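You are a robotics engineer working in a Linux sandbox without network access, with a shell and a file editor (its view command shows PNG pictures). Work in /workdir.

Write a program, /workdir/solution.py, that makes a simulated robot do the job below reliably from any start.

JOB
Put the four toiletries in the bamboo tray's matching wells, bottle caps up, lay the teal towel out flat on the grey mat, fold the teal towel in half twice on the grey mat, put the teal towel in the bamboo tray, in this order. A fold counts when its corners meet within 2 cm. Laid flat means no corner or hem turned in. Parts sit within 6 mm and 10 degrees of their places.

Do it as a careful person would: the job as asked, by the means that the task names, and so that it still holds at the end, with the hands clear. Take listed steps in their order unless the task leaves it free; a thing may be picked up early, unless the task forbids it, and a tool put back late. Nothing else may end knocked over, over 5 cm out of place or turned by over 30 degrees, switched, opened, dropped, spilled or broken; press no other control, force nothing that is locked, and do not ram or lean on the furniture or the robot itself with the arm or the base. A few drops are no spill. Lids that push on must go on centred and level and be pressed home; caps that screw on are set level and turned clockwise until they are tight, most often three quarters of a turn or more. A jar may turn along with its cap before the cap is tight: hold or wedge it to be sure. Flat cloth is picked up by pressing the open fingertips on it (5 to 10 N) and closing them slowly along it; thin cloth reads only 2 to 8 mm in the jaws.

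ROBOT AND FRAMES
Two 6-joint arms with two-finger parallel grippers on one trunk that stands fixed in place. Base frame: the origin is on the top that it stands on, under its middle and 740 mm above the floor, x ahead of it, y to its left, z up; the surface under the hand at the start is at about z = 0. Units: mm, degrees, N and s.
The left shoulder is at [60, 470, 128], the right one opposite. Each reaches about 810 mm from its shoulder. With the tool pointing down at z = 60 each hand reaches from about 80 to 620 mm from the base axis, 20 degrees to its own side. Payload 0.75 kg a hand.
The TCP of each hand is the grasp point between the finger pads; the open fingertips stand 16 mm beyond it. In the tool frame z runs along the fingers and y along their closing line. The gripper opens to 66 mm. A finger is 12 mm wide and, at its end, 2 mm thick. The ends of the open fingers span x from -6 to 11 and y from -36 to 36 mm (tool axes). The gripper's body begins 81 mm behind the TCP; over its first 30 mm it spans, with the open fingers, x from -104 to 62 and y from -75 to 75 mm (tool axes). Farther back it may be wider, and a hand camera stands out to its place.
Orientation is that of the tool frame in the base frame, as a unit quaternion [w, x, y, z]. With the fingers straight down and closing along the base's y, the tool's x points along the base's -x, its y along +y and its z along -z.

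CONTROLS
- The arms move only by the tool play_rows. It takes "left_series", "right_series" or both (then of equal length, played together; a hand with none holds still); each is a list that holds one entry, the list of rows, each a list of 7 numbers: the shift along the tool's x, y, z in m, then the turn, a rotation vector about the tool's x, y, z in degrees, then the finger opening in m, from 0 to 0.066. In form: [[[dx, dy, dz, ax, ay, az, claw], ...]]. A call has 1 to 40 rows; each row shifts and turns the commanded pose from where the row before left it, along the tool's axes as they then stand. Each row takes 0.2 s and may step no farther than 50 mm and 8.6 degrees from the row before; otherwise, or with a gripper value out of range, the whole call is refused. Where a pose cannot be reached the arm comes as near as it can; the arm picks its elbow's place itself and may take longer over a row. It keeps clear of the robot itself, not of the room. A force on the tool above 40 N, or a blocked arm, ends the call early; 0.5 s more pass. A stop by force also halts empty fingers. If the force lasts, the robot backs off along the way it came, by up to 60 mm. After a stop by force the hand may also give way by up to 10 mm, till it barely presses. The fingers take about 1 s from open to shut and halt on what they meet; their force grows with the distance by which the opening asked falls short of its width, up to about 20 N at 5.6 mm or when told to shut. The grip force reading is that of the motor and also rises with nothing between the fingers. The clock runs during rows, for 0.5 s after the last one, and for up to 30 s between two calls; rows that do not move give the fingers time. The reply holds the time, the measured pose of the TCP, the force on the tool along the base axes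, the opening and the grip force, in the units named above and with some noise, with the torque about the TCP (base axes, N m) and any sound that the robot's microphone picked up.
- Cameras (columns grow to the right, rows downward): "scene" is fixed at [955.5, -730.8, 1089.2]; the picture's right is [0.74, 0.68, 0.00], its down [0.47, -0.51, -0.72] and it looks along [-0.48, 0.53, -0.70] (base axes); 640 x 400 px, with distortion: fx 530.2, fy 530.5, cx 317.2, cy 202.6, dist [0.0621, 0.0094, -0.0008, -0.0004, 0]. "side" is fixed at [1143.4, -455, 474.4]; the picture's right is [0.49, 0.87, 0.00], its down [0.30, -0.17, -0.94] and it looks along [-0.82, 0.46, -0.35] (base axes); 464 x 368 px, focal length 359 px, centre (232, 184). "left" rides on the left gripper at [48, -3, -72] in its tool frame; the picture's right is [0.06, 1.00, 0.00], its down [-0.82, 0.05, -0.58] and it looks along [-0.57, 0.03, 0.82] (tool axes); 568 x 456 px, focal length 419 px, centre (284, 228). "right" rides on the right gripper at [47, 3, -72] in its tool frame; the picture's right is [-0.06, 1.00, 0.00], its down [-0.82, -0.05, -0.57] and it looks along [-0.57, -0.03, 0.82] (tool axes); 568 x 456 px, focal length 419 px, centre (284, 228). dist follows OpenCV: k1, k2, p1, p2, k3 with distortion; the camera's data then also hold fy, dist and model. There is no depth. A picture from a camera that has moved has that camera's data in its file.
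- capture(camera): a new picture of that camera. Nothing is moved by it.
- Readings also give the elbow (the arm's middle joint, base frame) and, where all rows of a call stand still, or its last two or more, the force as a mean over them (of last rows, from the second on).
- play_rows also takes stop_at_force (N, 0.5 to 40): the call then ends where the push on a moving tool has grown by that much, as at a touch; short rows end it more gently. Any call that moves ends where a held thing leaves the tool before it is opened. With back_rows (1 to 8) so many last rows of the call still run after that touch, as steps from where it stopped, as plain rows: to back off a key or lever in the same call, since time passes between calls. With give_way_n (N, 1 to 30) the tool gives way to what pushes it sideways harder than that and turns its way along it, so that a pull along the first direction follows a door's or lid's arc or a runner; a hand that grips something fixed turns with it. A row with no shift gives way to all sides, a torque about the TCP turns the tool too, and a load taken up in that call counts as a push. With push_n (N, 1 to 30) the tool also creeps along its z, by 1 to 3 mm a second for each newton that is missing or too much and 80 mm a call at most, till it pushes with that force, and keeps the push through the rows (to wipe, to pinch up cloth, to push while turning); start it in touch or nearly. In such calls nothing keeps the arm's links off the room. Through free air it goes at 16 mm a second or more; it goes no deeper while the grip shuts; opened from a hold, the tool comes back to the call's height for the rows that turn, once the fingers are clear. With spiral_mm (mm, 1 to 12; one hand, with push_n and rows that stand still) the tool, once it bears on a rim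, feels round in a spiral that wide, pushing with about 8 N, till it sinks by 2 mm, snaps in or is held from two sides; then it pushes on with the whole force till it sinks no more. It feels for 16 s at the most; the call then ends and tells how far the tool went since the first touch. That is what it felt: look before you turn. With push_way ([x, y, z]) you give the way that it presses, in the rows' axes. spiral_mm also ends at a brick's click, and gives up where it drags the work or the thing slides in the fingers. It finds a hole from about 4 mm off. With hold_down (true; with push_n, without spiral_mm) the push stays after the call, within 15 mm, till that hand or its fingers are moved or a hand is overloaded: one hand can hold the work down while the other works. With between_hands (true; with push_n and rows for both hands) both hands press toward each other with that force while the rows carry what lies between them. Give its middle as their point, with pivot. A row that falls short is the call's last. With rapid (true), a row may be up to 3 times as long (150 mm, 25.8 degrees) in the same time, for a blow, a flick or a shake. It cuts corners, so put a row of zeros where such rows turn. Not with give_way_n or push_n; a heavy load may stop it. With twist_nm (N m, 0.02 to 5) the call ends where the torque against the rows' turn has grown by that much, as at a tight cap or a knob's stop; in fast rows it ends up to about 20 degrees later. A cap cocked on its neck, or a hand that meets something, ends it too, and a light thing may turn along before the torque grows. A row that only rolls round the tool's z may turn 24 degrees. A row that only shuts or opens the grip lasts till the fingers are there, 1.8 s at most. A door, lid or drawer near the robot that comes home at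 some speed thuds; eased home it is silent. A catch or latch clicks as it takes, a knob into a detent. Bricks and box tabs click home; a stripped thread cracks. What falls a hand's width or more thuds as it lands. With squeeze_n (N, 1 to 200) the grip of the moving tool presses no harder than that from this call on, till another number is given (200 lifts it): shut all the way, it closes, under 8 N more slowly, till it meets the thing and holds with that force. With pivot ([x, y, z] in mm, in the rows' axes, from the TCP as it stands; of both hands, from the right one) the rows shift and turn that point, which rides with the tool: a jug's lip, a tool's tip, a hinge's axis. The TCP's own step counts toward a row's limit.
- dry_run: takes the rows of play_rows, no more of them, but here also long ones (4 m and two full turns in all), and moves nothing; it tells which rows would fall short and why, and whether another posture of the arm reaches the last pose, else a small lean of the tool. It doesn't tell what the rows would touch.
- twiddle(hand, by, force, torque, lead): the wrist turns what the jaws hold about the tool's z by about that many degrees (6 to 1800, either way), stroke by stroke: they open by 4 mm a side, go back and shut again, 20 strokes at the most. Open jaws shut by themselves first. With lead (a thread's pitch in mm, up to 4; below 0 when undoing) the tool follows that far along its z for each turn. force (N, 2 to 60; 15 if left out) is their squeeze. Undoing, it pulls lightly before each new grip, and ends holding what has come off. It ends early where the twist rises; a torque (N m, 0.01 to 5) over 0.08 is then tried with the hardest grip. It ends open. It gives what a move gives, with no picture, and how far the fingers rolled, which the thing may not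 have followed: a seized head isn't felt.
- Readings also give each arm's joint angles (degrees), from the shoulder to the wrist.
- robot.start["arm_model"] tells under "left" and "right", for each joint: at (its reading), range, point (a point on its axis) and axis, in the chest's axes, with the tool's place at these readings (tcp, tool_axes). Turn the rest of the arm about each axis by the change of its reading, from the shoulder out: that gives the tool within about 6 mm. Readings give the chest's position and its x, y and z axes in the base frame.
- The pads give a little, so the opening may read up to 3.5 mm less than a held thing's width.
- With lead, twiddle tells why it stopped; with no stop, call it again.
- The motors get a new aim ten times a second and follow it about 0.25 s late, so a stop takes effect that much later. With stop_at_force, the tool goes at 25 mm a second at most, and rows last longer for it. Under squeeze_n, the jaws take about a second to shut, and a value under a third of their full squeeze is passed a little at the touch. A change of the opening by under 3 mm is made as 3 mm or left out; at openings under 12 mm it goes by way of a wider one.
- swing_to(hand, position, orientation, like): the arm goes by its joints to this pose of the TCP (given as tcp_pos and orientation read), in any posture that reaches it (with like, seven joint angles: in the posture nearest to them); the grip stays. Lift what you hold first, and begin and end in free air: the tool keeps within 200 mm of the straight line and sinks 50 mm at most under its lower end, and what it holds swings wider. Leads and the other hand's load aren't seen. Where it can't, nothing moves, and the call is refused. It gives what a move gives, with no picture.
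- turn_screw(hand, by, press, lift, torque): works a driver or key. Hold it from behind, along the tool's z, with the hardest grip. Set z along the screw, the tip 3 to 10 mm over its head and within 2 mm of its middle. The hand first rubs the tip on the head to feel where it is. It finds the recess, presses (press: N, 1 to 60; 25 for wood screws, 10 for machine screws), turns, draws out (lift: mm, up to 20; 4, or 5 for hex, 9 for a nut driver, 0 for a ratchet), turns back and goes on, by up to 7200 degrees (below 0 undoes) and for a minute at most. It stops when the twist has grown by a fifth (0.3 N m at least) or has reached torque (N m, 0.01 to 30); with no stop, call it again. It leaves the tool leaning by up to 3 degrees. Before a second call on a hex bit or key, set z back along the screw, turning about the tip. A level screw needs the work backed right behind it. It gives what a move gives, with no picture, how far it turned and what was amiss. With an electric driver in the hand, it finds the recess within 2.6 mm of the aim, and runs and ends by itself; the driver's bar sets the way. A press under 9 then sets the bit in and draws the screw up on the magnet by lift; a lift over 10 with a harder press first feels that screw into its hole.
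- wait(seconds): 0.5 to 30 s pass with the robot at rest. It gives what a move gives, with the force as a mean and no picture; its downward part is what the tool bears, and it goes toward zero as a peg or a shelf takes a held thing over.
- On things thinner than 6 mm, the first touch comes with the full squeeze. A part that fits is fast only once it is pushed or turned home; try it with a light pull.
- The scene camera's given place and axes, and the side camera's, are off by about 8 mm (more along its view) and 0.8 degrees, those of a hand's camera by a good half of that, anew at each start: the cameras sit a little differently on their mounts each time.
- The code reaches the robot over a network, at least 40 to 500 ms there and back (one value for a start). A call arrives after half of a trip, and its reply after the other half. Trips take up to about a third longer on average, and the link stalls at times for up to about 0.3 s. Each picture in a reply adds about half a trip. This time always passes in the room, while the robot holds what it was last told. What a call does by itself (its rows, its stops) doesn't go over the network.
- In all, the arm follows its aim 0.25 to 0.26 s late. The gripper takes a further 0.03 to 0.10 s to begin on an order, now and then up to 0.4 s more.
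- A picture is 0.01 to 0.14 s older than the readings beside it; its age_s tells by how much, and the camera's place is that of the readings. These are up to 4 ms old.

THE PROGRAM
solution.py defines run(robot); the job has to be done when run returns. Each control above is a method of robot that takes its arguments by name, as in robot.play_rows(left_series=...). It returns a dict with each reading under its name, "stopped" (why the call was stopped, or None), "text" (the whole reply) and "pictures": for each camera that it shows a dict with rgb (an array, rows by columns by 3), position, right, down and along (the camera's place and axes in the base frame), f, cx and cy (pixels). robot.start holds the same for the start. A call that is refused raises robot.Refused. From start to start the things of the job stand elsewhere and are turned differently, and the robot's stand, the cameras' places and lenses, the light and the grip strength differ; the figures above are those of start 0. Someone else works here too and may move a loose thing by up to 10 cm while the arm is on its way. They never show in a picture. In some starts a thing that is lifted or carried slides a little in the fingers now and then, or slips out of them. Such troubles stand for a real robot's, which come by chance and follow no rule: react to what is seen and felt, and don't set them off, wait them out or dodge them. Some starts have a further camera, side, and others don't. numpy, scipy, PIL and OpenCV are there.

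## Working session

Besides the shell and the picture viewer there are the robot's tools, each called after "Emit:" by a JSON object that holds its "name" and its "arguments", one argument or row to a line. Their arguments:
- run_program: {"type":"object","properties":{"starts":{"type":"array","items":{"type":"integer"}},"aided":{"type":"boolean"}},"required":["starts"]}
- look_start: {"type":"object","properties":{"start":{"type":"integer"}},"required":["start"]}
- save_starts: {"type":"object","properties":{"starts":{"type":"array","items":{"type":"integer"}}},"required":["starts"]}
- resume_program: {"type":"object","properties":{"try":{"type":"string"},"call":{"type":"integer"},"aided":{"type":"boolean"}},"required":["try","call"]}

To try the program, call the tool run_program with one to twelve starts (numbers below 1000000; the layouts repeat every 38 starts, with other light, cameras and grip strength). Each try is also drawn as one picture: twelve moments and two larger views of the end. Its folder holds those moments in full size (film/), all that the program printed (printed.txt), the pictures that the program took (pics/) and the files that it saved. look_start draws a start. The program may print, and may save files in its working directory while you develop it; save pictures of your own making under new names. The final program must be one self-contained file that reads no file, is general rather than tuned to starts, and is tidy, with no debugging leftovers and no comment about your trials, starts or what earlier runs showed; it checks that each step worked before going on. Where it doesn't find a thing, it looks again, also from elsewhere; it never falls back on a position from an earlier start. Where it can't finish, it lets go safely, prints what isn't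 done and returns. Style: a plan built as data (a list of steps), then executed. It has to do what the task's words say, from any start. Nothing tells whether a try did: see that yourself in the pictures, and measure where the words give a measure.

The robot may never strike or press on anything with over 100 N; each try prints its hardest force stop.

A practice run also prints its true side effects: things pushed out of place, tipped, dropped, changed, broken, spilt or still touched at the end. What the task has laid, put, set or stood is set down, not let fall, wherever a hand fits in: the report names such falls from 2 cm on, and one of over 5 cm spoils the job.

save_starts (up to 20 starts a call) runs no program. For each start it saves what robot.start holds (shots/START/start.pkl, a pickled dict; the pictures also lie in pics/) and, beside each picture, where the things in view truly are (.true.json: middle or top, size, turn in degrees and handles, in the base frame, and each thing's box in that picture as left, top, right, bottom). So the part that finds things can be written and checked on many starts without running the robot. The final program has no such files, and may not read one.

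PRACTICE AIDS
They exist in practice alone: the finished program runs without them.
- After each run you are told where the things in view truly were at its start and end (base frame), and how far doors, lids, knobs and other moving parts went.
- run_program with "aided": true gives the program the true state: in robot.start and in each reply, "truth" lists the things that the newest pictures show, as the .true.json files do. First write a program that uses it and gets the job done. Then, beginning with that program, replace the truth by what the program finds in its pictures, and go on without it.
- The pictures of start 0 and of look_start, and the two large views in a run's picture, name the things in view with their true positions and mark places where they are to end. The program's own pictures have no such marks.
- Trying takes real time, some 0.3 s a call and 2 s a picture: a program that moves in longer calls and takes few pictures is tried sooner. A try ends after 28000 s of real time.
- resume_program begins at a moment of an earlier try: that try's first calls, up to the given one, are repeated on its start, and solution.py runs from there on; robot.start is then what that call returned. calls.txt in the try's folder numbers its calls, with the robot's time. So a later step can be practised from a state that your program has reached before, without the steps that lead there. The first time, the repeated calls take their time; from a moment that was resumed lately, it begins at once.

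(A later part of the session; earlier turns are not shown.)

```bash
cd /workdir && cat src/70_see_towel.py src/50_things.py src/30_view.py
```

```text
# ---------------------------------------------------------------- the towel in pictures

TOWEL_SIZE = np.array([283.0, 418.0])
LAYER = 4.0
CELL = 2.0
TEAL = 0.28


@dataclass(eq=False)
class Corner:
    """A convex corner of an outline: where its two edges meet, their directions from there, and how far short the cloth ends."""
    point: np.ndarray
    edges: np.ndarray
    blunt: float

    @property
    def inward(self):
        return unit(self.edges.sum(axis=0))

    @property
    def angle(self):
        return np.degrees(np.arccos(np.clip(self.edges[0] @ self.edges[1], -1, 1)))

    @property
    def square(self):
        return 75 < self.angle < 107 and self.blunt < 8


def tealness(view):
    return -view.red * (view.yellow < 0.1)


class Outline:
    """The outline of the towel on a level, as far as all of some views agree on it."""

    def __init__(self, views, z=LAYER / 2, things=()):
        layers, self.shades = [], []
        for view in views:
            hidden = view.fingers | view.cover(view.limbs + [carry(thing.pose, thing.outline()) for thing in things])
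            teal = tealness(view)
            layers.append(view.top_view(np.where(hidden & (teal < 0.45), np.nan, teal), *TABLE_AREA, CELL, z))
            if view.arm:
                self.shades.append((view, np.where(hidden, np.nan, np.log(view.light + 10))))
        teal = np.fmin.reduce(layers)
        nearest = ndimage.distance_transform_edt(np.isnan(teal), return_distances=False, return_indices=True)
        mask = cv2.morphologyEx((teal[tuple(nearest)] > TEAL).astype(np.uint8), cv2.MORPH_CLOSE, np.ones((3, 3)))
        ring = max(cv2.findContours(mask, cv2.RETR_EXTERNAL, cv2.CHAIN_APPROX_NONE)[0], key=cv2.contourArea, default=np.zeros((1, 1, 2), np.int32))
        self.open = cv2.contourArea(ring) * CELL ** 2 / TOWEL_SIZE.prod()  # its area, as a share of the towel's
        if self.open < 0.035:
            raise Failed("the towel is not in sight")
        cells = ndimage.gaussian_filter1d(ring[:, 0, ::-1].astype(float), 0.8, axis=0, mode="wrap")
        run = np.r_[0, np.cumsum(length(np.roll(cells, -1, axis=0) - cells))]
        cells = np.column_stack([np.interp(np.arange(0, run[-1]), run[:-1], column, period=run[-1]) for column in cells.T])
        self.points = np.column_stack([TABLE_AREA[0] + CELL * cells, np.zeros(len(cells))])
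        self.seen = sample(ndimage.binary_dilation(np.isnan(teal)) * 1.0, cells[:, ::-1]) < 0.5
        moments = cv2.moments(self.points[:, :2].astype(np.float32))
        self.middle = np.array([moments["m10"], moments["m01"], 0]) / moments["m00"]

    def depth(self, point):
        """How far inside the outline a point lies."""
        return cv2.pointPolygonTest(self.points[:, :2].astype(np.float32), (float(point[0]), float(point[1])), True)

    def corner_at(self, index, reach):
        """The corner that the outline makes within a reach to either side of one of its points."""
        sides = [self.points.take(index + way * np.arange(4, int(reach / CELL)), axis=0, mode="wrap") for way in (-1, 1)]
        edges = np.array([unit(np.polyfit(np.arange(len(side)), side, 1)[0]) for side in sides])
        middles = [side.mean(axis=0) for side in sides]
        point = middles[0] + edges[0] * np.linalg.lstsq((edges * [[1], [-1]]).T, middles[1] - middles[0], rcond=0.05)[0][0]
        blunt = max(0.0, -self.depth(point))
        return Corner(point if blunt < 6 else self.points[index], edges, blunt)

    def corners(self, reach=45.0, widest=130.0):
        """All corners that were in sight, the sharpest first."""
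        span = int(0.6 * reach / CELL)
        before, after = (unit(np.roll(self.points, way * span, axis=0) - self.points) for way in (1, -1))
        angles = np.degrees(np.arctan2(np.cross(after, before)[:, 2], np.sum(before * after, axis=1))) % 360
        peaks = np.flatnonzero((angles == ndimage.minimum_filter1d(angles, 2 * span + 1, mode="wrap")) & (angles < widest) & self.seen)
        return sorted((self.corner_at(index, reach) for index in peaks), key=lambda corner: corner.angle)

    def corner_near(self, point, reach=45.0):
        """The square corner that lies nearest to a point; the point itself if none shows there."""
        near = [corner.point for corner in self.corners(reach) if corner.square and length((corner.point - point)[:2]) < 35]
        return min(near, key=lambda found: length(found - point), default=point)

    def hem(self, corner, way, distance):
        """The point of the outline at a distance from a corner, along the edge that runs most nearly some way, and the direction into the cloth."""
        edge = max(corner.edges, key=lambda edge: edge @ way)
        return self.points[np.argmin(length(self.points - corner.point - distance * edge))], unit(corner.inward - corner.inward @ edge * edge)

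    def quad(self):
        """The near right, far right, far left and near left corner, if it is four-sided; also how far it strays from their sides."""
        box = cv2.boxPoints(cv2.minAreaRect(self.points[:, :2].astype(np.float32)))
        box = sorted(box, key=lambda point: heading(point - box.mean(axis=0)))
        corners = [self.corner_at(np.argmin(length(self.points[:, :2] - point)), 60) for point in box]
        polygon = np.float32([corner.point[:2] for corner in corners])
        return corners, max(abs(cv2.pointPolygonTest(polygon, point[:2].tolist(), True)) for point in self.points[self.seen])

    def is_oblong(self, depth, width, stray, skew):
        """Whether it has four square corners and straight sides, with lengths along x and along y within these ranges."""
        corners, strays = self.quad()
        sides = [length(corners[k].point - corners[k - 1].point) for k in range(4)]
        note("oblong?", np.array(sides), strays, [round(corner.angle) for corner in corners], np.array([corner.blunt for corner in corners]), self.open) if strays < 30 else 0
        return (strays < stray and all(abs(corner.angle - 91) < skew and corner.blunt < skew / 2 for corner in corners)
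                and all(low < side < high for side, (low, high) in zip(sides, (width, depth, width, depth))))

    def lies_within(self, frame, size):
        return np.all(np.abs(carry(inverse(frame), self.points)[:, :2]) < np.divide(size, 2))

    def edge_share(self, a, b):
        """Along how much of the way between two points an edge shows: the outline, or the shadow that a layer casts on the next."""
        ahead, aside = np.meshgrid(np.arange(25, length(b - a) - 25, 3.0), np.arange(-36, 36.5, 1.0), indexing="ij")
        strip = a + ahead[..., None] * unit(b - a) + aside[..., None] * np.cross(UP, unit(b - a))
        strength = np.exp(-(KDTree(self.points).query(strip)[0] / 4) ** 2)
        for view, shade in self.shades:
            pixels = view.project(strip + UP * 2 * LAYER)
            band = np.where(view.inside(pixels), sample(shade, pixels), np.nan)
            dip = np.minimum(np.roll(band, 5, axis=1), np.roll(band, -5, axis=1)) - band
            strength = np.fmax(strength, np.clip(dip / 0.08, 0, 1))
        best = np.where(np.abs(aside[0]) < 14, 0.0, -np.inf)
        for row in strength:
            best = ndimage.maximum_filter1d(best, 3) + row
        return best[np.abs(aside[0]) < 14].max() / len(strength)


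# ---------------------------------------------------------------- toiletries: shapes and grasps

def rounded_box(size, radius):
    """Points on the corners of a box with rounded edges that stands on the origin."""
    ball = np.array([along(yaw) * np.cos(tilt) + UP * np.sin(tilt) for yaw in range(0, 360, 30) for tilt in np.radians(range(-90, 91, 30))])
    corners = np.array(list(itertools.product((-1, 1), repeat=3))) * (np.array(size) / 2 - radius) + UP * size[2] / 2
    return (corners[:, None] + radius * ball).reshape(-1, 3)


def rings(*profile):
    return np.array([radius * along(yaw) + UP * z for radius, z in profile for yaw in range(0, 360, 10)])


@dataclass(frozen=True, eq=False)
class Kind:
    """A toiletry. Its own frame lies in the middle of its foot and has the tray's axes when it stands in its well."""
    name: str
    size: tuple
    parts: list  # convex parts, each in front of the next: (points, colours)
    badge: tuple  # the colour that gives it away, and how high that is
    wells: list
    floor: float
    grip_height: float
    grip_yaws: tuple
    round: bool = False


SOAP = Kind("soap", (62.0, 46.0, 22.0), [(rounded_box((62, 46, 22), 2.5), ["pink"])], ("pink", 18.0), [SOAP_WELL], 16.0, 11.0, (0, 180))
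CARTON = Kind("toothpaste", (20.0, 40.0, 75.0), [(rounded_box((20, 40, 0.2), 0.1) + UP * 74.8, ["white"]),
                                                  (rounded_box((20, 40, 75), 0.8), ["white", "red"])], ("red", 68.0),
              [CARTON_WELL], TRAY_FLOOR, 38.0, (0, 90, 180, 270))
BOTTLE = Kind("shampoo", (30.0, 30.0, 78.0), [(rings((9.6, 62.5), (9.6, 77.2), (8.8, 78)), ["white"]),
                                               (rings((14.5, 0), (15, 0.5), (15, 54.8), (10, 62.5)), ["glossy"])], ("green", 38.0),
              BOTTLE_WELLS, TRAY_FLOOR, 32.0, tuple(range(0, 360, 15)), round=True)
KINDS = (BOTTLE, SOAP, CARTON)
WALL_BEYOND_TRAY = 285.0
FINGER_ROOM = 9.0
FINGER_POINTS = np.array([piece[i] + share * (piece[j] - piece[i]) for piece in FINGER_PIECES for share in np.linspace(0, 1, 6)
                          for i in range(len(piece) - 4) for j in range(i // 4 * 4 + 4, i // 4 * 4 + 8)])
BODY_POINTS = np.concatenate(BODY_PIECES)


def hand_points(opening):
    """Points on the outside of a hand, in its tool frame."""
    finger = FINGER_POINTS + [0, opening / 2, 0]
    return np.r_[finger, finger * [1, -1, 1], BODY_POINTS]


@dataclass(eq=False)
class Thing:
    kind: Kind
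    pose: np.ndarray

    @property
    def middle(self):
        return carry(self.pose, [0, 0, self.kind.size[2] / 2])

    @property
    def upright(self):
        return self.pose[2, 2] > np.cos(np.radians(8))

    def resting(self, level=0.0):
        """The same thing, raised or lowered to touch a level."""
        lowest = min(carry(self.pose, points)[:, 2].min() for points, _ in self.kind.parts)
        return Thing(self.kind, shifted(self.pose, UP * (level - lowest)))

    def outline(self):
        """Points on its outside, in its own frame."""
        x, y, z = self.kind.size
        points = box_points([-x / 2, -y / 2, 0], [x / 2, y / 2, z], 10)
        if self.kind.round:
            points[:, :2] *= np.minimum(1, x / 2 / np.maximum(length(points[:, :2]), 1))[:, None]
        return points

    def distance(self, points):
        half = np.array(self.kind.size) / 2
        local = np.abs(carry(inverse(self.pose), points) - [0, 0, half[2]])
        if self.kind.round:
            local[..., 0], local[..., 1] = length(local[..., :2]), 0
        return length(np.maximum(local - half, 0)) + np.minimum((local - half).max(axis=-1), 0)

    def width(self, tool):
        """Its width along a tool's closing line."""
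        line = np.abs(self.pose[:3, :3].T @ tool[:3, 1])
        return self.kind.size[0] + line[2] * self.kind.size[2] / 2 if self.kind.round else float(line @ self.kind.size)


def clearance(points, things, tray):
    """The least distance of points from the things, the tray and the wall; negative under the table's top."""
    local = carry(inverse(tray), points)
    over_rim = np.maximum(local[:, 2] - TRAY_RIM, 0)
    outside = length(np.maximum(np.abs(local[:, :2]) - TRAY_HALF, 0))
    in_bay = np.maximum(np.min(np.array(TOWEL_BAY_SIZE) / 2 - np.abs(local[:, :2] - TOWEL_BAY[:2]), axis=1), 0)
    over_floor = local[:, 2] - TRAY_FLOOR * (outside == 0)
    return min([np.hypot(outside + in_bay, over_rim).min(), 3 * over_floor.min(), tray[1, 3] + WALL_BEYOND_TRAY - points[:, 1].max()]
               + [thing.distance(points).min() for thing in things])

# ---------------------------------------------------------------- pictures

FINGER_PIECES = [np.array([[x, y, z] for z, xs, ys in piece for x in xs for y in ys], float) for piece in (
    [(16, (-2, 10), (0, 2)), (-24, (-8, 19), (0, 14)), (-52, (-13, 24), (0, 24))],
    [(-42, (-30, 24), (2, 45)), (-60, (-60, 24), (2, 45))])]


def box_points(low, high, step):
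    """Points all over the faces of a box."""
    axes = [np.linspace(a, b, int(np.ceil((b - a) / step)) + 1) for a, b in zip(low, high)]
    points = np.stack(np.meshgrid(*axes), axis=-1).reshape(-1, 3)
    return points[np.any((points == low) | (points == high), axis=1)]


def finger_pieces(gap):
    """The convex pieces of both fingers, in the tool frame."""
    return [(piece + [0, gap / 2, 0]) * [1, side, 1] for side in (-1, 1) for piece in FINGER_PIECES]


BODY_PIECES = [box_points([-104, -75, -111], [62, 75, -81], 19), box_points([26, -24, -100], [74, 24, -54], 16),
               box_points([-45, -45, -240], [45, 45, -111], 45)]


def limb_points(arm):
    """Clouds of points whose hulls hold an arm."""
    elbow, wrist, _ = arm.links(arm.joints)
    ball = box_points([-55] * 3, [55] * 3, 110)
    return [carry(arm.pose, piece) for piece in finger_pieces(arm.gap) + BODY_PIECES] + [np.r_[ball + elbow, ball + end] for end in (wrist, arm.shoulder)]


def given_camera_pose(picture):
    axes = np.column_stack([picture["right"], picture["down"], picture["along"]])
    return pose(Rotation.from_matrix(axes).as_matrix(), picture["position"])


def sample(image, pixels, order=1):
    return ndimage.map_coordinates(image, [pixels[..., 1], pixels[..., 0]], order=order, mode="nearest")


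class View:
    """A picture without lens distortion, its colour measures and the way to its camera's true pose."""

    def __init__(self, rig, camera, picture):
        self.rig, self.camera = rig, camera
        self.arm = rig.arms.get(camera)
        self.given_pose = given_camera_pose(picture)
        self.focal = np.array([picture["f"], picture.get("fy", picture["f"])])
        self.centre = np.array([picture["cx"], picture["cy"]]) - 0.5
        rgb = np.asarray(picture["rgb"], np.float32)
        if "dist" in picture:
            lens = np.array([[self.focal[0], 0, self.centre[0]], [0, self.focal[1], self.centre[1]], [0, 0, 1]])
            rgb = cv2.undistort(rgb, lens, np.asarray(picture["dist"], float))
        self.rgb = cv2.GaussianBlur(rgb, (0, 0), 0.7)
        red, green, blue = np.moveaxis(self.rgb, 2, 0)
        self.light = self.rgb.mean(axis=2)
        self.yellow = ((red + green) / 2 - blue) / (self.light + 10)
        self.red = (red - green) / (self.light + 10)
        self.size = np.array(self.light.shape[::-1])
        self.tones = np.stack([np.log(self.light + 10), 1.5 * self.yellow, 1.5 * self.red], axis=-1)
        self.paint = {"pink": (self.red > 0.18) & (self.yellow < 0.5 * self.red) & (self.light > 40),
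                      "red": (self.red > 0.5) & (self.yellow > 0.4 * self.red) & (self.light > 20),
                      "green": (self.red < -0.25) & (self.yellow > -0.06) & (self.light > 20),
                      "glossy": (self.red < 0.2) & (self.yellow > -0.15) & (self.light > 15),
                      "white": (np.abs(self.red) < 0.18) & (self.yellow < 0.16) & (self.light > 40)}
        self.limbs = [cloud for arm in rig.arms.values() if arm is not self.arm for cloud in limb_points(arm)]
        if self.arm:
            self.joints, self.gap = self.arm.joints.copy(), self.arm.gap

    def pose_with(self, errors):
        if self.arm:
            return self.arm.true_pose(self.joints, errors) @ self.arm.mount(errors)
        return self.given_pose @ nudge(errors)

    @property
    def pose(self):
        return self.pose_with(self.arm.errors if self.arm else self.rig.scene_error)

    def project(self, points, camera=None):
        local = carry(inverse(self.pose if camera is None else camera), points)
        return local[..., :2] / np.maximum(local[..., 2:], 1.0) * self.focal + self.centre

    def ground(self, pixels, z=0.0):
        """Where the rays of pixels meet the level z."""
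        camera = self.pose
        flat = (np.asarray(pixels, float) - self.centre) / self.focal
        rays = np.concatenate([flat, np.ones_like(flat[..., :1])], axis=-1) @ camera[:3, :3].T
        return camera[:3, 3] + rays * ((z - camera[2, 3]) / np.minimum(rays[..., 2:], -1e-3))

    def inside(self, pixels, margin=2):
        return np.all((pixels >= margin) & (pixels <= self.size - 1 - margin), axis=-1)

    def top_view(self, image, low, high, step, z=0.0):
        """A measure of this picture laid out on a level grid: rows run along x, columns along y; nan where unseen."""
        x, y = np.meshgrid(np.arange(low[0], high[0], step), np.arange(low[1], high[1], step), indexing="ij")
        pixels = self.project(np.stack([x, y, np.full_like(x, z, float)], axis=-1))
        return np.where(self.inside(pixels), sample(image, pixels), np.nan)

    def cover(self, clouds, margin=4):
        """True where the hulls of these clouds of points are in the picture."""
        mask = np.zeros(self.light.shape, np.uint8)
        for cloud in clouds:
            if carry(inverse(self.pose), cloud)[:, 2].min() > 5:
                cv2.fillConvexPoly(mask, cv2.convexHull(np.clip(self.project(cloud), -5000, 5000).round().astype(np.int32)), 1)
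        return cv2.dilate(mask, np.ones((2 * margin + 1, 2 * margin + 1))) > 0

    def at(self, image, pixels):
        """The image's values at the nearest pixels."""
        cells = np.clip(np.rint(pixels), 0, self.size - 1).astype(int)
        return image[cells[..., 1], cells[..., 0]]

    @cached_property
    def fingers(self):
        """True where the camera's own fingers hide the room."""
        mask = np.zeros(self.light.shape, np.uint8)
        if self.arm:
            for piece in finger_pieces(self.gap):
                corners = self.project(piece, self.arm.mount())
                cv2.fillConvexPoly(mask, cv2.convexHull(np.clip(corners, -5000, 5000).round().astype(np.int32)), 1)
        return cv2.dilate(mask, np.ones((9, 9))) > 0

    def find_edges(self, edges, camera, reach, test, hidden=None):
        """Seeks each edge point across its edge, up to reach pixels away, where test(inner, outer) holds.

        Gives the indices of the points found, their pixels and the edges' normals in the picture.
        """
        pixels = self.project(edges.points, camera)
        tangents = self.project(edges.points + 0.5 * edges.tangents, camera) - pixels
        outward = self.project(edges.points + 0.5 * edges.outward, camera) - pixels
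        normals = unit(tangents[:, ::-1] * [1, -1])
        normals *= np.where(np.sum(normals * outward, axis=1) < 0, -1, 1)[:, None]
        steps = np.arange(-reach - 3, reach + 3.01, 0.5)
        lines = pixels[:, None] + normals[:, None] * steps[None, :, None]
        usable = self.inside(lines, 1) & (carry(inverse(camera), edges.points)[:, 2:] > 20)
        if hidden is not None:
            usable &= sample(hidden.astype(np.uint8), lines, 0) == 0
        colours = np.stack([sample(image, lines) for image in (self.light, self.yellow, self.red)])
        count = len(steps) - 12
        inner, outer = (Colour(*colours[:, :, first:first + count]) for first in (1, 11))
        slope = (colours[0, :, 7:7 + count] - colours[0, :, 5:5 + count]) * np.sign(outer.light - inner.light)
        strength = slope * (test(inner, outer) & usable[:, :count] & usable[:, 12:])
        index, best = np.arange(len(pixels)), np.clip(np.argmax(strength, axis=1), 1, count - 2)
        before, peak, after = (slope[index, best + k] for k in (-1, 0, 1))
        found = (strength[index, best] > 3) & (peak >= np.maximum(before, after))
        offset = steps[best + 6] + 0.25 * (before - after) / np.minimum(before - 2 * peak + after, -1e-6)
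        return index[found], (pixels + normals * offset[:, None])[found], normals[found]


@dataclass
class Colour:
    light: np.ndarray
    yellow: np.ndarray
    red: np.ndarray


@dataclass
class Edges:
    """Points on the edges of a thing, each with its edge's direction and the way out."""
    points: np.ndarray
    tangents: np.ndarray
    outward: np.ndarray

    def __add__(self, other):
        return Edges(np.r_[self.points, other.points], np.r_[self.tangents, other.tangents], np.r_[self.outward, other.outward])

    def moved(self, frame):
        return Edges(carry(frame, self.points), self.tangents @ frame[:3, :3].T, self.outward @ frame[:3, :3].T)


def straight_edge(start, end, outward, step):
    start, end = np.array(start, float), np.array(end, float)
    count = max(2, int(length(end - start) / step))
    points = start + (end - start) * ((np.arange(count) + 0.5) / count)[:, None]
    return Edges(points, np.tile(unit(end - start), (count, 1)), np.tile(np.array(outward, float), (count, 1)))


def rectangle_edges(centre, size, step):
    corners = np.add(centre, np.array([[-1, -1, 0], [1, -1, 0], [1, 1, 0], [-1, 1, 0]]) * [size[0] / 2, size[1] / 2, 0])
    sides = [straight_edge(a, b, np.cross(unit(b - a), UP), step) for a, b in zip(corners, np.roll(corners, -1, axis=0))]
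    return sum(sides[1:], sides[0])


def circle_edges(centre, radius, count=24):
    outward = np.array([along(angle) for angle in np.arange(count) * 360 / count])
    return Edges(centre + radius * outward, np.cross(UP, outward), outward)
```

```bash
cd /workdir && cat src/60_toiletries.py
```

```text
# ---------------------------------------------------------------- putting the toiletries in

# Where the left hand looks for toiletries from: x and y from the tray's middle, height of the fingertips, yaw and lean.
WELLS_VIEW = (-100, -100, 200, 0, -10)
SEARCH_VIEWS = [[WELLS_VIEW, (70, -130, 220, 0, 10), (70, -10, 220, 0, 10), (70, 70, 220, 35, 8), (20, 100, 220, 85, 5)],
                [(-60, 100, 220, 100, 0), (120, 130, 200, 140, -10), (0, 120, 230, -90, -10), (130, -40, 200, -80, -5),
                 (0, -120, 230, -90, 0), (-60, -230, 220, 0, -5)]]
SPARE_SPOTS = [(0, 140), (0, 60), (-70, 140), (70, 170)]  # from the mat's middle
OVER_THINGS = 108.0
GOOD_MATCH, SURE_MATCH = 0.55, 0.77


@dataclass(eq=False)
class Transfer:
    """A way to move a thing: the tool's pose in the thing's frame, and the thing's goal in the tray's frame."""
    thing: Thing
    grasp: np.ndarray
    opening: float
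    cost: float
    goal: np.ndarray = None
    well: np.ndarray = None


class Toiletries:
    """Finds the toiletries and moves them into their wells with the left hand."""

    def __init__(self, rig, survey):
        self.rig, self.survey, self.arm = rig, survey, rig.arms["left"]
        self.things, self.stale = [], True

    def well_of(self, thing):
        local = inverse(self.survey.tray) @ thing.pose
        turned = 0 if thing.kind.round else abs(wrapped(heading(local[:, 0]), 180))
        if thing.upright and turned < 8 and abs(local[2, 3] - thing.kind.floor) < 4:
            return next((well for well in thing.kind.wells if length(local[:2, 3] - well[:2]) < 5), None)
        return None

    def loose(self):
        return [thing for thing in self.things if self.well_of(thing) is None]

    def others(self, thing):
        return [other for other in self.things if other is not thing]

    def missing(self, kind):
        return len(kind.wells) - sum(thing.kind is kind for thing in self.things)

    # ------------------------------------------------------------ moving among them

    def travel(self, goal, heights=(OVER_THINGS,), load=None, opening=None, speed=200.0):
        """Takes the hand to a pose by the first way that is clear: straight or round by the towel's bay, low or high."""
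        arm, tray = self.arm, self.survey.tray
        points = hand_points(max(arm.opening, opening or 0, arm.gap))
        if load:
            points = np.r_[points, carry(inverse(arm.pose) @ load.pose, load.outline())]
        ways = []
        for height, route in itertools.product(heights, ([], [0], [1], [0, 1])):
            try:
                ends = [arm.raised(tool, max(height, (tool @ TIP)[2, 3])) for tool in (arm.pose, goal)]
                bay = at_height(carry(tray, [30, 25, 0]), min((tool @ TIP)[2, 3] for tool in ends))
                way = ends[:1] + [arm.leant(bay, ends[k][:3, :3]) for k in route] + ends[1:]
                room = min(clearance(carry(arm.true_pose(joints), points), self.others(load), tray) for joints in arm.track(way)[12:])
            except Failed:
                continue
            ways.append((room, way))
            if room >= 8:
                break
        if not ways:
            raise Failed("there is no way for the left hand")
        self.move(max(ways, key=lambda pair: pair[0])[1] + [goal], speed=speed, openings=opening and {"left": opening})

    def move(self, way, **options):
        stopped = self.rig.move({"left": way}, rest=1, **options)
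        if stopped:
            raise Failed(stopped)

    def look_from(self, x, y, z, yaw, lean):
        self.travel(self.arm.leant(self.survey.tray[:3, 3] + [x, y, z], pointing(yaw, lean)), opening=OPEN)
        return self.rig.look("left")

    # ------------------------------------------------------------ finding them

    def look_round(self, places, views=()):
        """Adds the views from some places to others, and measures the tray anew."""
        views = [*views, *(self.look_from(*place) for place in places)]
        if not self.follow_tray(views, 20 * len(views)):
            self.survey.find_tray(self.rig.look("scene"))
            self.follow_tray(views, 0)
        return views

    def find(self):
        """Looks about until all four are found, in their wells or elsewhere."""
        views = []
        for places in SEARCH_VIEWS:
            views = self.look_round(places, views)
            self.things = []
            for kind, well in ((kind, well) for kind in KINDS for well in kind.wells):
                thing, score = self.seated(kind, well, views)
                if score > GOOD_MATCH and self.well_of(thing) is well:
                    self.things.append(thing)
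            for fallen, kind in itertools.product((False, True)[:1 + (len(views) > len(places))], KINDS):
                self.things += self.recognise(kind, views, fallen) if self.missing(kind) else []
            if not any(self.missing(kind) for kind in KINDS):
                self.stale = False
                return
        raise Failed("not found: " + ", ".join(kind.name for kind in KINDS if self.missing(kind)))

    def recognise(self, kind, views, fallen):
        """The things of a kind that are still missing, as far as the views show them."""
        sightings = [(place, view) for view in views for place in badges(kind, view, fallen, self.things)
                     if TABLE_AREA[0][0] < place[0] < TABLE_AREA[1][0] and abs(place[1]) < TABLE_AREA[1][1]]
        if kind is CARTON and not fallen:
            sightings += [(place, None) for place in white_posts(views, self.things)]
        apart, found = 45 if fallen else 12, []
        while sightings:
            near = max(([pair for pair in sightings if length(pair[0] - place) < apart] for place, _ in sightings), key=len)
            sightings = [pair for pair in sightings if all(pair is not other for other in near)]
            place = np.mean([place for place, _ in near], axis=0)
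            on_tray = np.abs(carry(inverse(self.survey.tray), place)[:2]).max() < TRAY_HALF
            shown = sorted({view for _, view in near}, key=lambda view: length(view.pose[:3, 3] - place))[:3] if fallen else views
            for level in (TRAY_FLOOR, TRAY_RIM) if on_tray else (0,):
                frames = resting_poses(kind, place + UP * level, fallen)
                found.append(locate(kind, frames, 34 if fallen else 16, shown, self.things, 5.0 if fallen else 3.0))
        result = []
        for thing, score in sorted(found, key=lambda pair: -pair[1]):
            note("  cand", kind.name, fallen, thing.middle, round(thing.pose[2, 2], 2), score)
            needed = SURE_MATCH if fallen or thing.pose[2, 3] > 3 else GOOD_MATCH + 0.1
            if score > needed and all(other.distance(thing.middle) > 5 for other in self.things + result):
                result.append(thing)
        return result[:self.missing(kind)]

    def seated(self, kind, well, views):
        """The thing that stands in a well, and how well the views bear that out."""
        frame = shifted(self.survey.tray @ flat_pose(*well[:2], 0), UP * kind.floor)
        frame, score = refine(kind, frame, np.eye(3), [2, 2, 2, 2, 2, 0.01 if kind.round else 2], views, self.things)
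        colour, height = kind.badge
        ring = carry(frame, rings((min(kind.size[:2]) / 2 - 1, height)))
        coloured = max(np.mean(view.at(view.paint[colour], view.project(ring)) & view.inside(view.project(ring))) for view in views)
        return Thing(kind, frame), score * (coloured > 0.15 or kind is CARTON)

    def follow_tray(self, views, enough):
        """Measures the tray anew, and with it what stands in it, if the views show enough of its edges."""
        tray, agreeing = sight_tray(self.survey.tray, views, self.things, [6, 6, 0.5, 1], [22, 14, 7, 3, 2])
        note("follow", tray[:2, 3] - self.survey.tray[:2, 3], agreeing)
        if agreeing >= enough:
            seated, before = [thing for thing in self.things if self.well_of(thing) is not None], self.survey.tray
            self.survey.tray_place = np.r_[tray[:2, 3], heading(tray[:, 0])]
            for thing in seated:
                thing.pose = self.survey.tray @ inverse(before) @ thing.pose
        return agreeing >= enough

    # ------------------------------------------------------------ choosing what to do

    def grasps(self, thing, leans):
        """The grasps with a level closing line that the hand can take on a thing without touching anything else."""
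        kind, axes = thing.kind, thing.pose[:3, :3]
        if thing.upright:
            point, yaws = carry(thing.pose, UP * kind.grip_height), heading(axes[:, 0]) + np.array(kind.grip_yaws)
        else:
            longest = axes[:, np.argmax(length(axes[:2].T) * kind.size)]
            point, yaws = thing.middle + 8 * axes[:, 2] * (kind is not SOAP), heading(longest) + np.array([0, 180])
            point[2] = max(point[2] - 8, carry(thing.pose, thing.outline())[:, 2].min() + 5)
        for yaw, lean in itertools.product(yaws, leans):
            wanted = pose(pointing(yaw, lean), point + UP * abs(lean) / 12 * (not thing.upright)) @ inverse(TIP)
            try:
                tool = self.arm.leant((wanted @ TIP)[:3, 3], wanted[:3, :3], most=8)
            except Failed:
                continue
            opening = min(OPEN, thing.width(wanted) + 2 * FINGER_ROOM)
            room = clearance(carry(tool, hand_points(opening)), self.others(thing), self.survey.tray)
            if room > 1:
                cost = (-3 * min(room, 18) + 0.5 * abs(lean) + 2 * length(turn_of(tool[:3, :3].T @ wanted[:3, :3]))
                        + 0.05 * abs(np.degrees(self.arm.solve(tool)[5] - self.arm.joints[5])) + 0.8 * (thing.width(wanted) - min(kind.size[:2])))
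                yield Transfer(thing, inverse(thing.pose) @ wanted, opening, cost), room

    def with_goals(self, transfer, goals, well=None):
        """The transfer with each of these goals at which the hand can set the thing down."""
        arm, tray, thing = self.arm, self.survey.tray, transfer.thing
        roll = arm.solve(self.grasp_pose(transfer))[5]
        for goal in goals:
            tool = tray @ goal @ transfer.grasp
            joints = [arm.solve(shifted(tool, UP * z)) for z in (0, 35)]
            if all(values is not None for values in joints):
                points = carry(tool, hand_points(transfer.opening))
                room = min([other.distance(points).min() for other in self.others(thing)] + [14])
                if well is None:
                    room = min(room, clearance(np.r_[points, carry(tray @ goal, thing.outline()) + UP * 5], self.others(thing), tray))
                cost = (-3 * room + 0.05 * abs(np.degrees(joints[0][5] - roll)) + 0.5 * max(0, np.degrees(max(abs(roll), abs(joints[0][5]))) - 150)
                        + 0.1 * length(thing.middle - carry(tray, goal[:3, 3])))
                if room > 3:
                    yield Transfer(thing, transfer.grasp, transfer.opening, transfer.cost + cost, goal, well)

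    def spare_goals(self, thing, rotation):
        """Poses, in the tray's frame, in which a thing may rest on a spare spot of the mat, tipped as by this rotation."""
        tipped = Thing(thing.kind, pose(rotation, np.zeros(3))).resting()
        return [inverse(self.survey.tray) @ self.survey.mat @ flat_pose(x, y, yaw) @ shifted(tipped.pose, -at_height(tipped.middle, 0))
                for x, y in SPARE_SPOTS for yaw in range(0, 360, 30)]

    def into_well(self, thing):
        taken = [self.well_of(other) for other in self.things]
        well = next(well for well in thing.kind.wells if all(well is not other for other in taken))
        for transfer, room in self.grasps(thing, (0, -8, 8, 16, 24)) if thing.upright else []:
            yaws = np.arange(0, 360, 90) - heading(-transfer.grasp[:, 0]) if thing.kind.round else (0, 180)
            if room > 3 or thing.kind is SOAP:
                yield from self.with_goals(transfer, [shifted(flat_pose(*well[:2], yaw), UP * thing.kind.floor) for yaw in yaws], well)

    def stood_up(self, thing):
        for transfer, _ in self.grasps(thing, (0, -12, 12, -24, 24, -34, 34, -42, 42, -50, 50)):
            if abs(transfer.grasp[2, 1]) < 0.2:
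                yield from self.with_goals(transfer, self.spare_goals(thing, np.eye(3)))

    def moved_aside(self, thing):
        for transfer, _ in self.grasps(thing, (0, -12, 12, -24, 24)):
            for option in self.with_goals(transfer, self.spare_goals(thing, thing.pose[:3, :3])):
                placed = Thing(thing.kind, self.survey.tray @ option.goal)
                option.cost += 60 * abs(unit(at_height(placed.middle - self.arm.shoulder, 0)) @ placed.pose[:3, 2])
                yield option

    def choose(self):
        """The best next transfer: into a well, else upright onto the mat, else just to where there is room."""
        for ways in (self.into_well, self.stood_up, self.moved_aside):
            best = min((transfer for thing in self.loose() for transfer in ways(thing)), key=lambda transfer: transfer.cost, default=None)
            if best:
                note("choose", ways.__name__, best.thing.kind.name, (self.grasp_pose(best) @ TIP)[:3, 3], self.grasp_pose(best)[:3, 2], round(best.cost))
                return best
        raise Failed("the hand finds no hold on the " + self.loose()[0].kind.name)

    # ------------------------------------------------------------ taking and setting down

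    def grasp_pose(self, transfer):
        wanted = transfer.thing.pose @ transfer.grasp
        return self.arm.leant((wanted @ TIP)[:3, 3], wanted[:3, :3], most=12)

    def pick(self, transfer):
        """Looks at a thing from close by, takes it and checks the grip; gives its pose in the tool frame."""
        arm, thing = self.arm, transfer.thing
        above = arm.raised(self.grasp_pose(transfer), OVER_THINGS + max(0, thing.pose[2, 3] - 10))
        back = arm.raised(shifted(above, 25 * unit(at_height(above[:3, 0], 0))), (above @ TIP)[2, 3])
        self.travel(back if clearance(carry(back, hand_points(OPEN)), self.others(thing), self.survey.tray) > 12 else above, opening=OPEN)
        view = self.rig.look("left")
        if view.inside(view.project(thing.middle), 10):
            turns = range(-12, 13, 4) if thing.upright and not thing.kind.round else [0]
            seen, score = locate(thing.kind, [thing.pose @ flat_pose(0, 0, yaw) for yaw in turns], 9, [view], self.others(thing), width=4.0)
            note("close", thing.kind.name, seen.middle - thing.middle, score)
            if score < GOOD_MATCH:
                raise Failed(f"the {thing.kind.name} is no longer where it was seen")
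            thing.pose = seen.pose if thing.upright else shifted(thing.pose, at_height(seen.middle - thing.middle, 0))
        tool, top = self.grasp_pose(transfer), carry(thing.pose, thing.outline())[:, 2].max()
        self.move([above, arm.raised(tool, top + 18)], speed=120, openings={"left": transfer.opening})
        self.move(arm.raised(tool, (tool @ TIP)[2, 3] + 8), speed=55)
        self.move(tool, speed=30)
        note("at", arm.pose[:3, 3] - tool[:3, 3])
        self.rig.grip({"left": 0}, 0.6)
        note("grip", arm.gap, thing.width(tool))
        if not min(thing.kind.size) - 4.5 < arm.gap < thing.width(thing.pose @ transfer.grasp) + (1.5 if thing.upright else 6):
            raise Failed(f"the fingers did not close on the {thing.kind.name}")
        held = inverse(arm.pose) @ thing.pose
        held = pose(turn(np.degrees(np.cross(held[:3, :3] @ transfer.grasp[:3, 1], [0, 1, 0]))), np.zeros(3)) @ held
        held[1, 3] -= Thing(thing.kind, held).middle[1]
        thing.pose = arm.pose @ held
        return held

    def measure_hold(self, thing, held, view):
        """The thing's pose in the tool frame as the hand's camera shows it, even if it has slid or turned in the fingers."""
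        tool, kind = self.arm.pose, thing.kind
        if self.arm.gap < min(kind.size) - 6:
            raise Failed(f"the {kind.name} has slipped out of the fingers")
        spread = [3, 1, 3, 0.7, 4, 0.7]
        frame, score = refine(kind, tool @ held, tool[:3, :3], spread, [view], reaches=(10, 5, 3, 2))
        for angles, enough, lead in (([0], 0.88, 0.03), (range(-36, 37, 4), 0.72, 0.15)):
            if score < enough:
                tipped = [tool @ nudge([0, 0, 0, 0, angle, 0]) @ held for angle in angles]
                guesses = search(kind, tipped, tool[:3, :3].T[[0, 2]], 22, [view], 6.0)[:3]
                other = max((refine(kind, guess, tool[:3, :3], spread, [view], reaches=(10, 5, 3, 2)) for guess in guesses), key=lambda pair: pair[1])
                frame, score = other if other[1] > score + lead else (frame, score)
        note("hold", (inverse(tool) @ frame)[:3, 3] - held[:3, 3], turn_of((inverse(tool) @ frame @ inverse(held))[:3, :3]), score)
        thing.pose = frame if score > 0.45 else tool @ held
        return inverse(tool) @ thing.pose

    def carry_to(self, transfer, held, height):
        """Carries the held thing, as low as the way allows, until it hangs over its goal with its lowest point at a height."""
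        thing = transfer.thing
        thing.pose = self.arm.pose @ held
        tool = Thing(thing.kind, self.survey.tray @ transfer.goal).resting(height).pose @ inverse(held)
        hanging = max(self.arm.tip[2, 3] - carry(thing.pose, thing.outline())[:, 2].min(), (tool @ TIP)[2, 3] - height)
        self.travel(tool, [hanging + TRAY_RIM + 14, hanging + OVER_THINGS - 10], load=thing, speed=130)

    def let_go(self):
        self.rig.grip({"left": min(OPEN, self.arm.gap + 12)}, 0.6)
        tool = self.arm.pose
        self.move([self.arm.raised(tool, (tool @ TIP)[2, 3] + 25), self.arm.raised(tool, max(OVER_THINGS, (tool @ TIP)[2, 3] + 25))], speed=100)
        self.rig.grip({"left": OPEN})

    def set_aside(self, transfer, held):
        """Sets the held thing down on the mat."""
        thing = transfer.thing
        self.carry_to(transfer, held, 20)
        held = self.measure_hold(thing, held, self.rig.look("left"))
        for height in (6, 0.5):
            self.move(Thing(thing.kind, self.survey.tray @ transfer.goal).resting(height).pose @ inverse(held), speed=30)
        thing.pose = self.survey.tray @ transfer.goal
        self.let_go()
        self.stale = not thing.upright

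    def line_up(self, transfer, held, offset):
        """Comes down in steps to just over the well, by what the camera shows of the thing and the tray."""
        tray = self.survey.tray
        for height, look in ((12, True), (7, True), (4.5, False), (2.5, False)):
            if look:
                view = self.rig.look("left")
                held = self.measure_hold(transfer.thing, held, view)
                tray, agreeing = sight_tray(tray, [view], self.things, [1.5, 1.5, 0.7, 0.4], [12, 6, 3, 2])
                note("tray", carry(tray, transfer.well) - carry(self.survey.tray, transfer.well), agreeing)
            seat = shifted(tray @ transfer.goal, [*offset, 0]) @ inverse(held)
            self.move(shifted(seat, UP * (TRAY_RIM + height - transfer.thing.kind.floor)), speed=25)
        note("lined", (self.arm.pose @ held)[:3, 3] - (seat @ held)[:3, 3] - UP * (TRAY_RIM + height - transfer.thing.kind.floor))
        return held, seat

    def set_in(self, transfer, held):
        """Lowers the held thing into its well, feeling whether it enters, and checks that it stands there."""
        arm, thing, kind = self.arm, transfer.thing, transfer.thing.kind
        self.carry_to(transfer, held, TRAY_RIM + 20)
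        for offset in [(0, 0), (0, 0), (1.5, 0.7), (-1.5, -0.7)]:
            held, seat = self.line_up(transfer, held, offset)
            lowest = max(0.5, TRAY_RIM + 1.5 - (seat @ TIP)[2, 3])
            entered = shifted(seat, UP * max(lowest, TRAY_RIM - 8 - kind.floor))
            self.rig.move({"left": entered}, speed=20, rest=1)
            foot = (entered @ held)[:3, 3]
            held = self.measure_hold(thing, held, self.rig.look("left"))
            short = (arm.pose @ held)[:3, 3] - foot
            note("entered", short)
            if short[2] < 3.5 and length(short[:2]) < 3.5:
                break
            self.move(shifted(seat, UP * (TRAY_RIM + 18 - kind.floor)), speed=40)
        else:
            spare = Transfer(thing, inverse(held), transfer.opening, 0)
            thing.pose = arm.pose @ held
            for option in sorted(self.with_goals(spare, self.spare_goals(thing, np.eye(3))), key=lambda option: option.cost)[:1]:
                self.set_aside(option, held)
            raise Failed(f"the {kind.name} does not go into its well")
        self.rig.move({"left": shifted(seat, UP * lowest)}, speed=30, rest=1)
        thing.pose = self.survey.tray @ transfer.goal
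        self.let_go()
        view = self.rig.look("left")
        self.follow_tray([view], 30)
        self.things.remove(thing)
        seen, score = self.seated(kind, transfer.well, [view])
        self.things.append(seen)
        note("seated", seen.pose[:3, 3] - thing.pose[:3, 3], turn_of(seen.pose[:3, :3]), score)
        if score < GOOD_MATCH or self.well_of(seen) is None:
            raise Failed(f"the {kind.name} is not seen in its well")

    # ------------------------------------------------------------ steps of the plan

    def move_one(self):
        """Puts a thing in its well, or else sets it down where it can be gripped better."""
        transfer = self.choose()
        (self.set_aside if transfer.well is None else self.set_in)(transfer, self.pick(transfer))

    def are_in(self):
        if self.stale:
            self.find()
            note("found", *[f"{thing.kind.name} {thing.middle.round()} {thing.pose[2, 2]:.1f} {self.well_of(thing) is not None}" for thing in self.things])
        return not self.loose()

    def are_still_in(self):
        self.stale = True
        return self.are_in()

    def release(self):
        self.stale = True
        if self.arm.opening < OPEN:
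            self.let_go()
```

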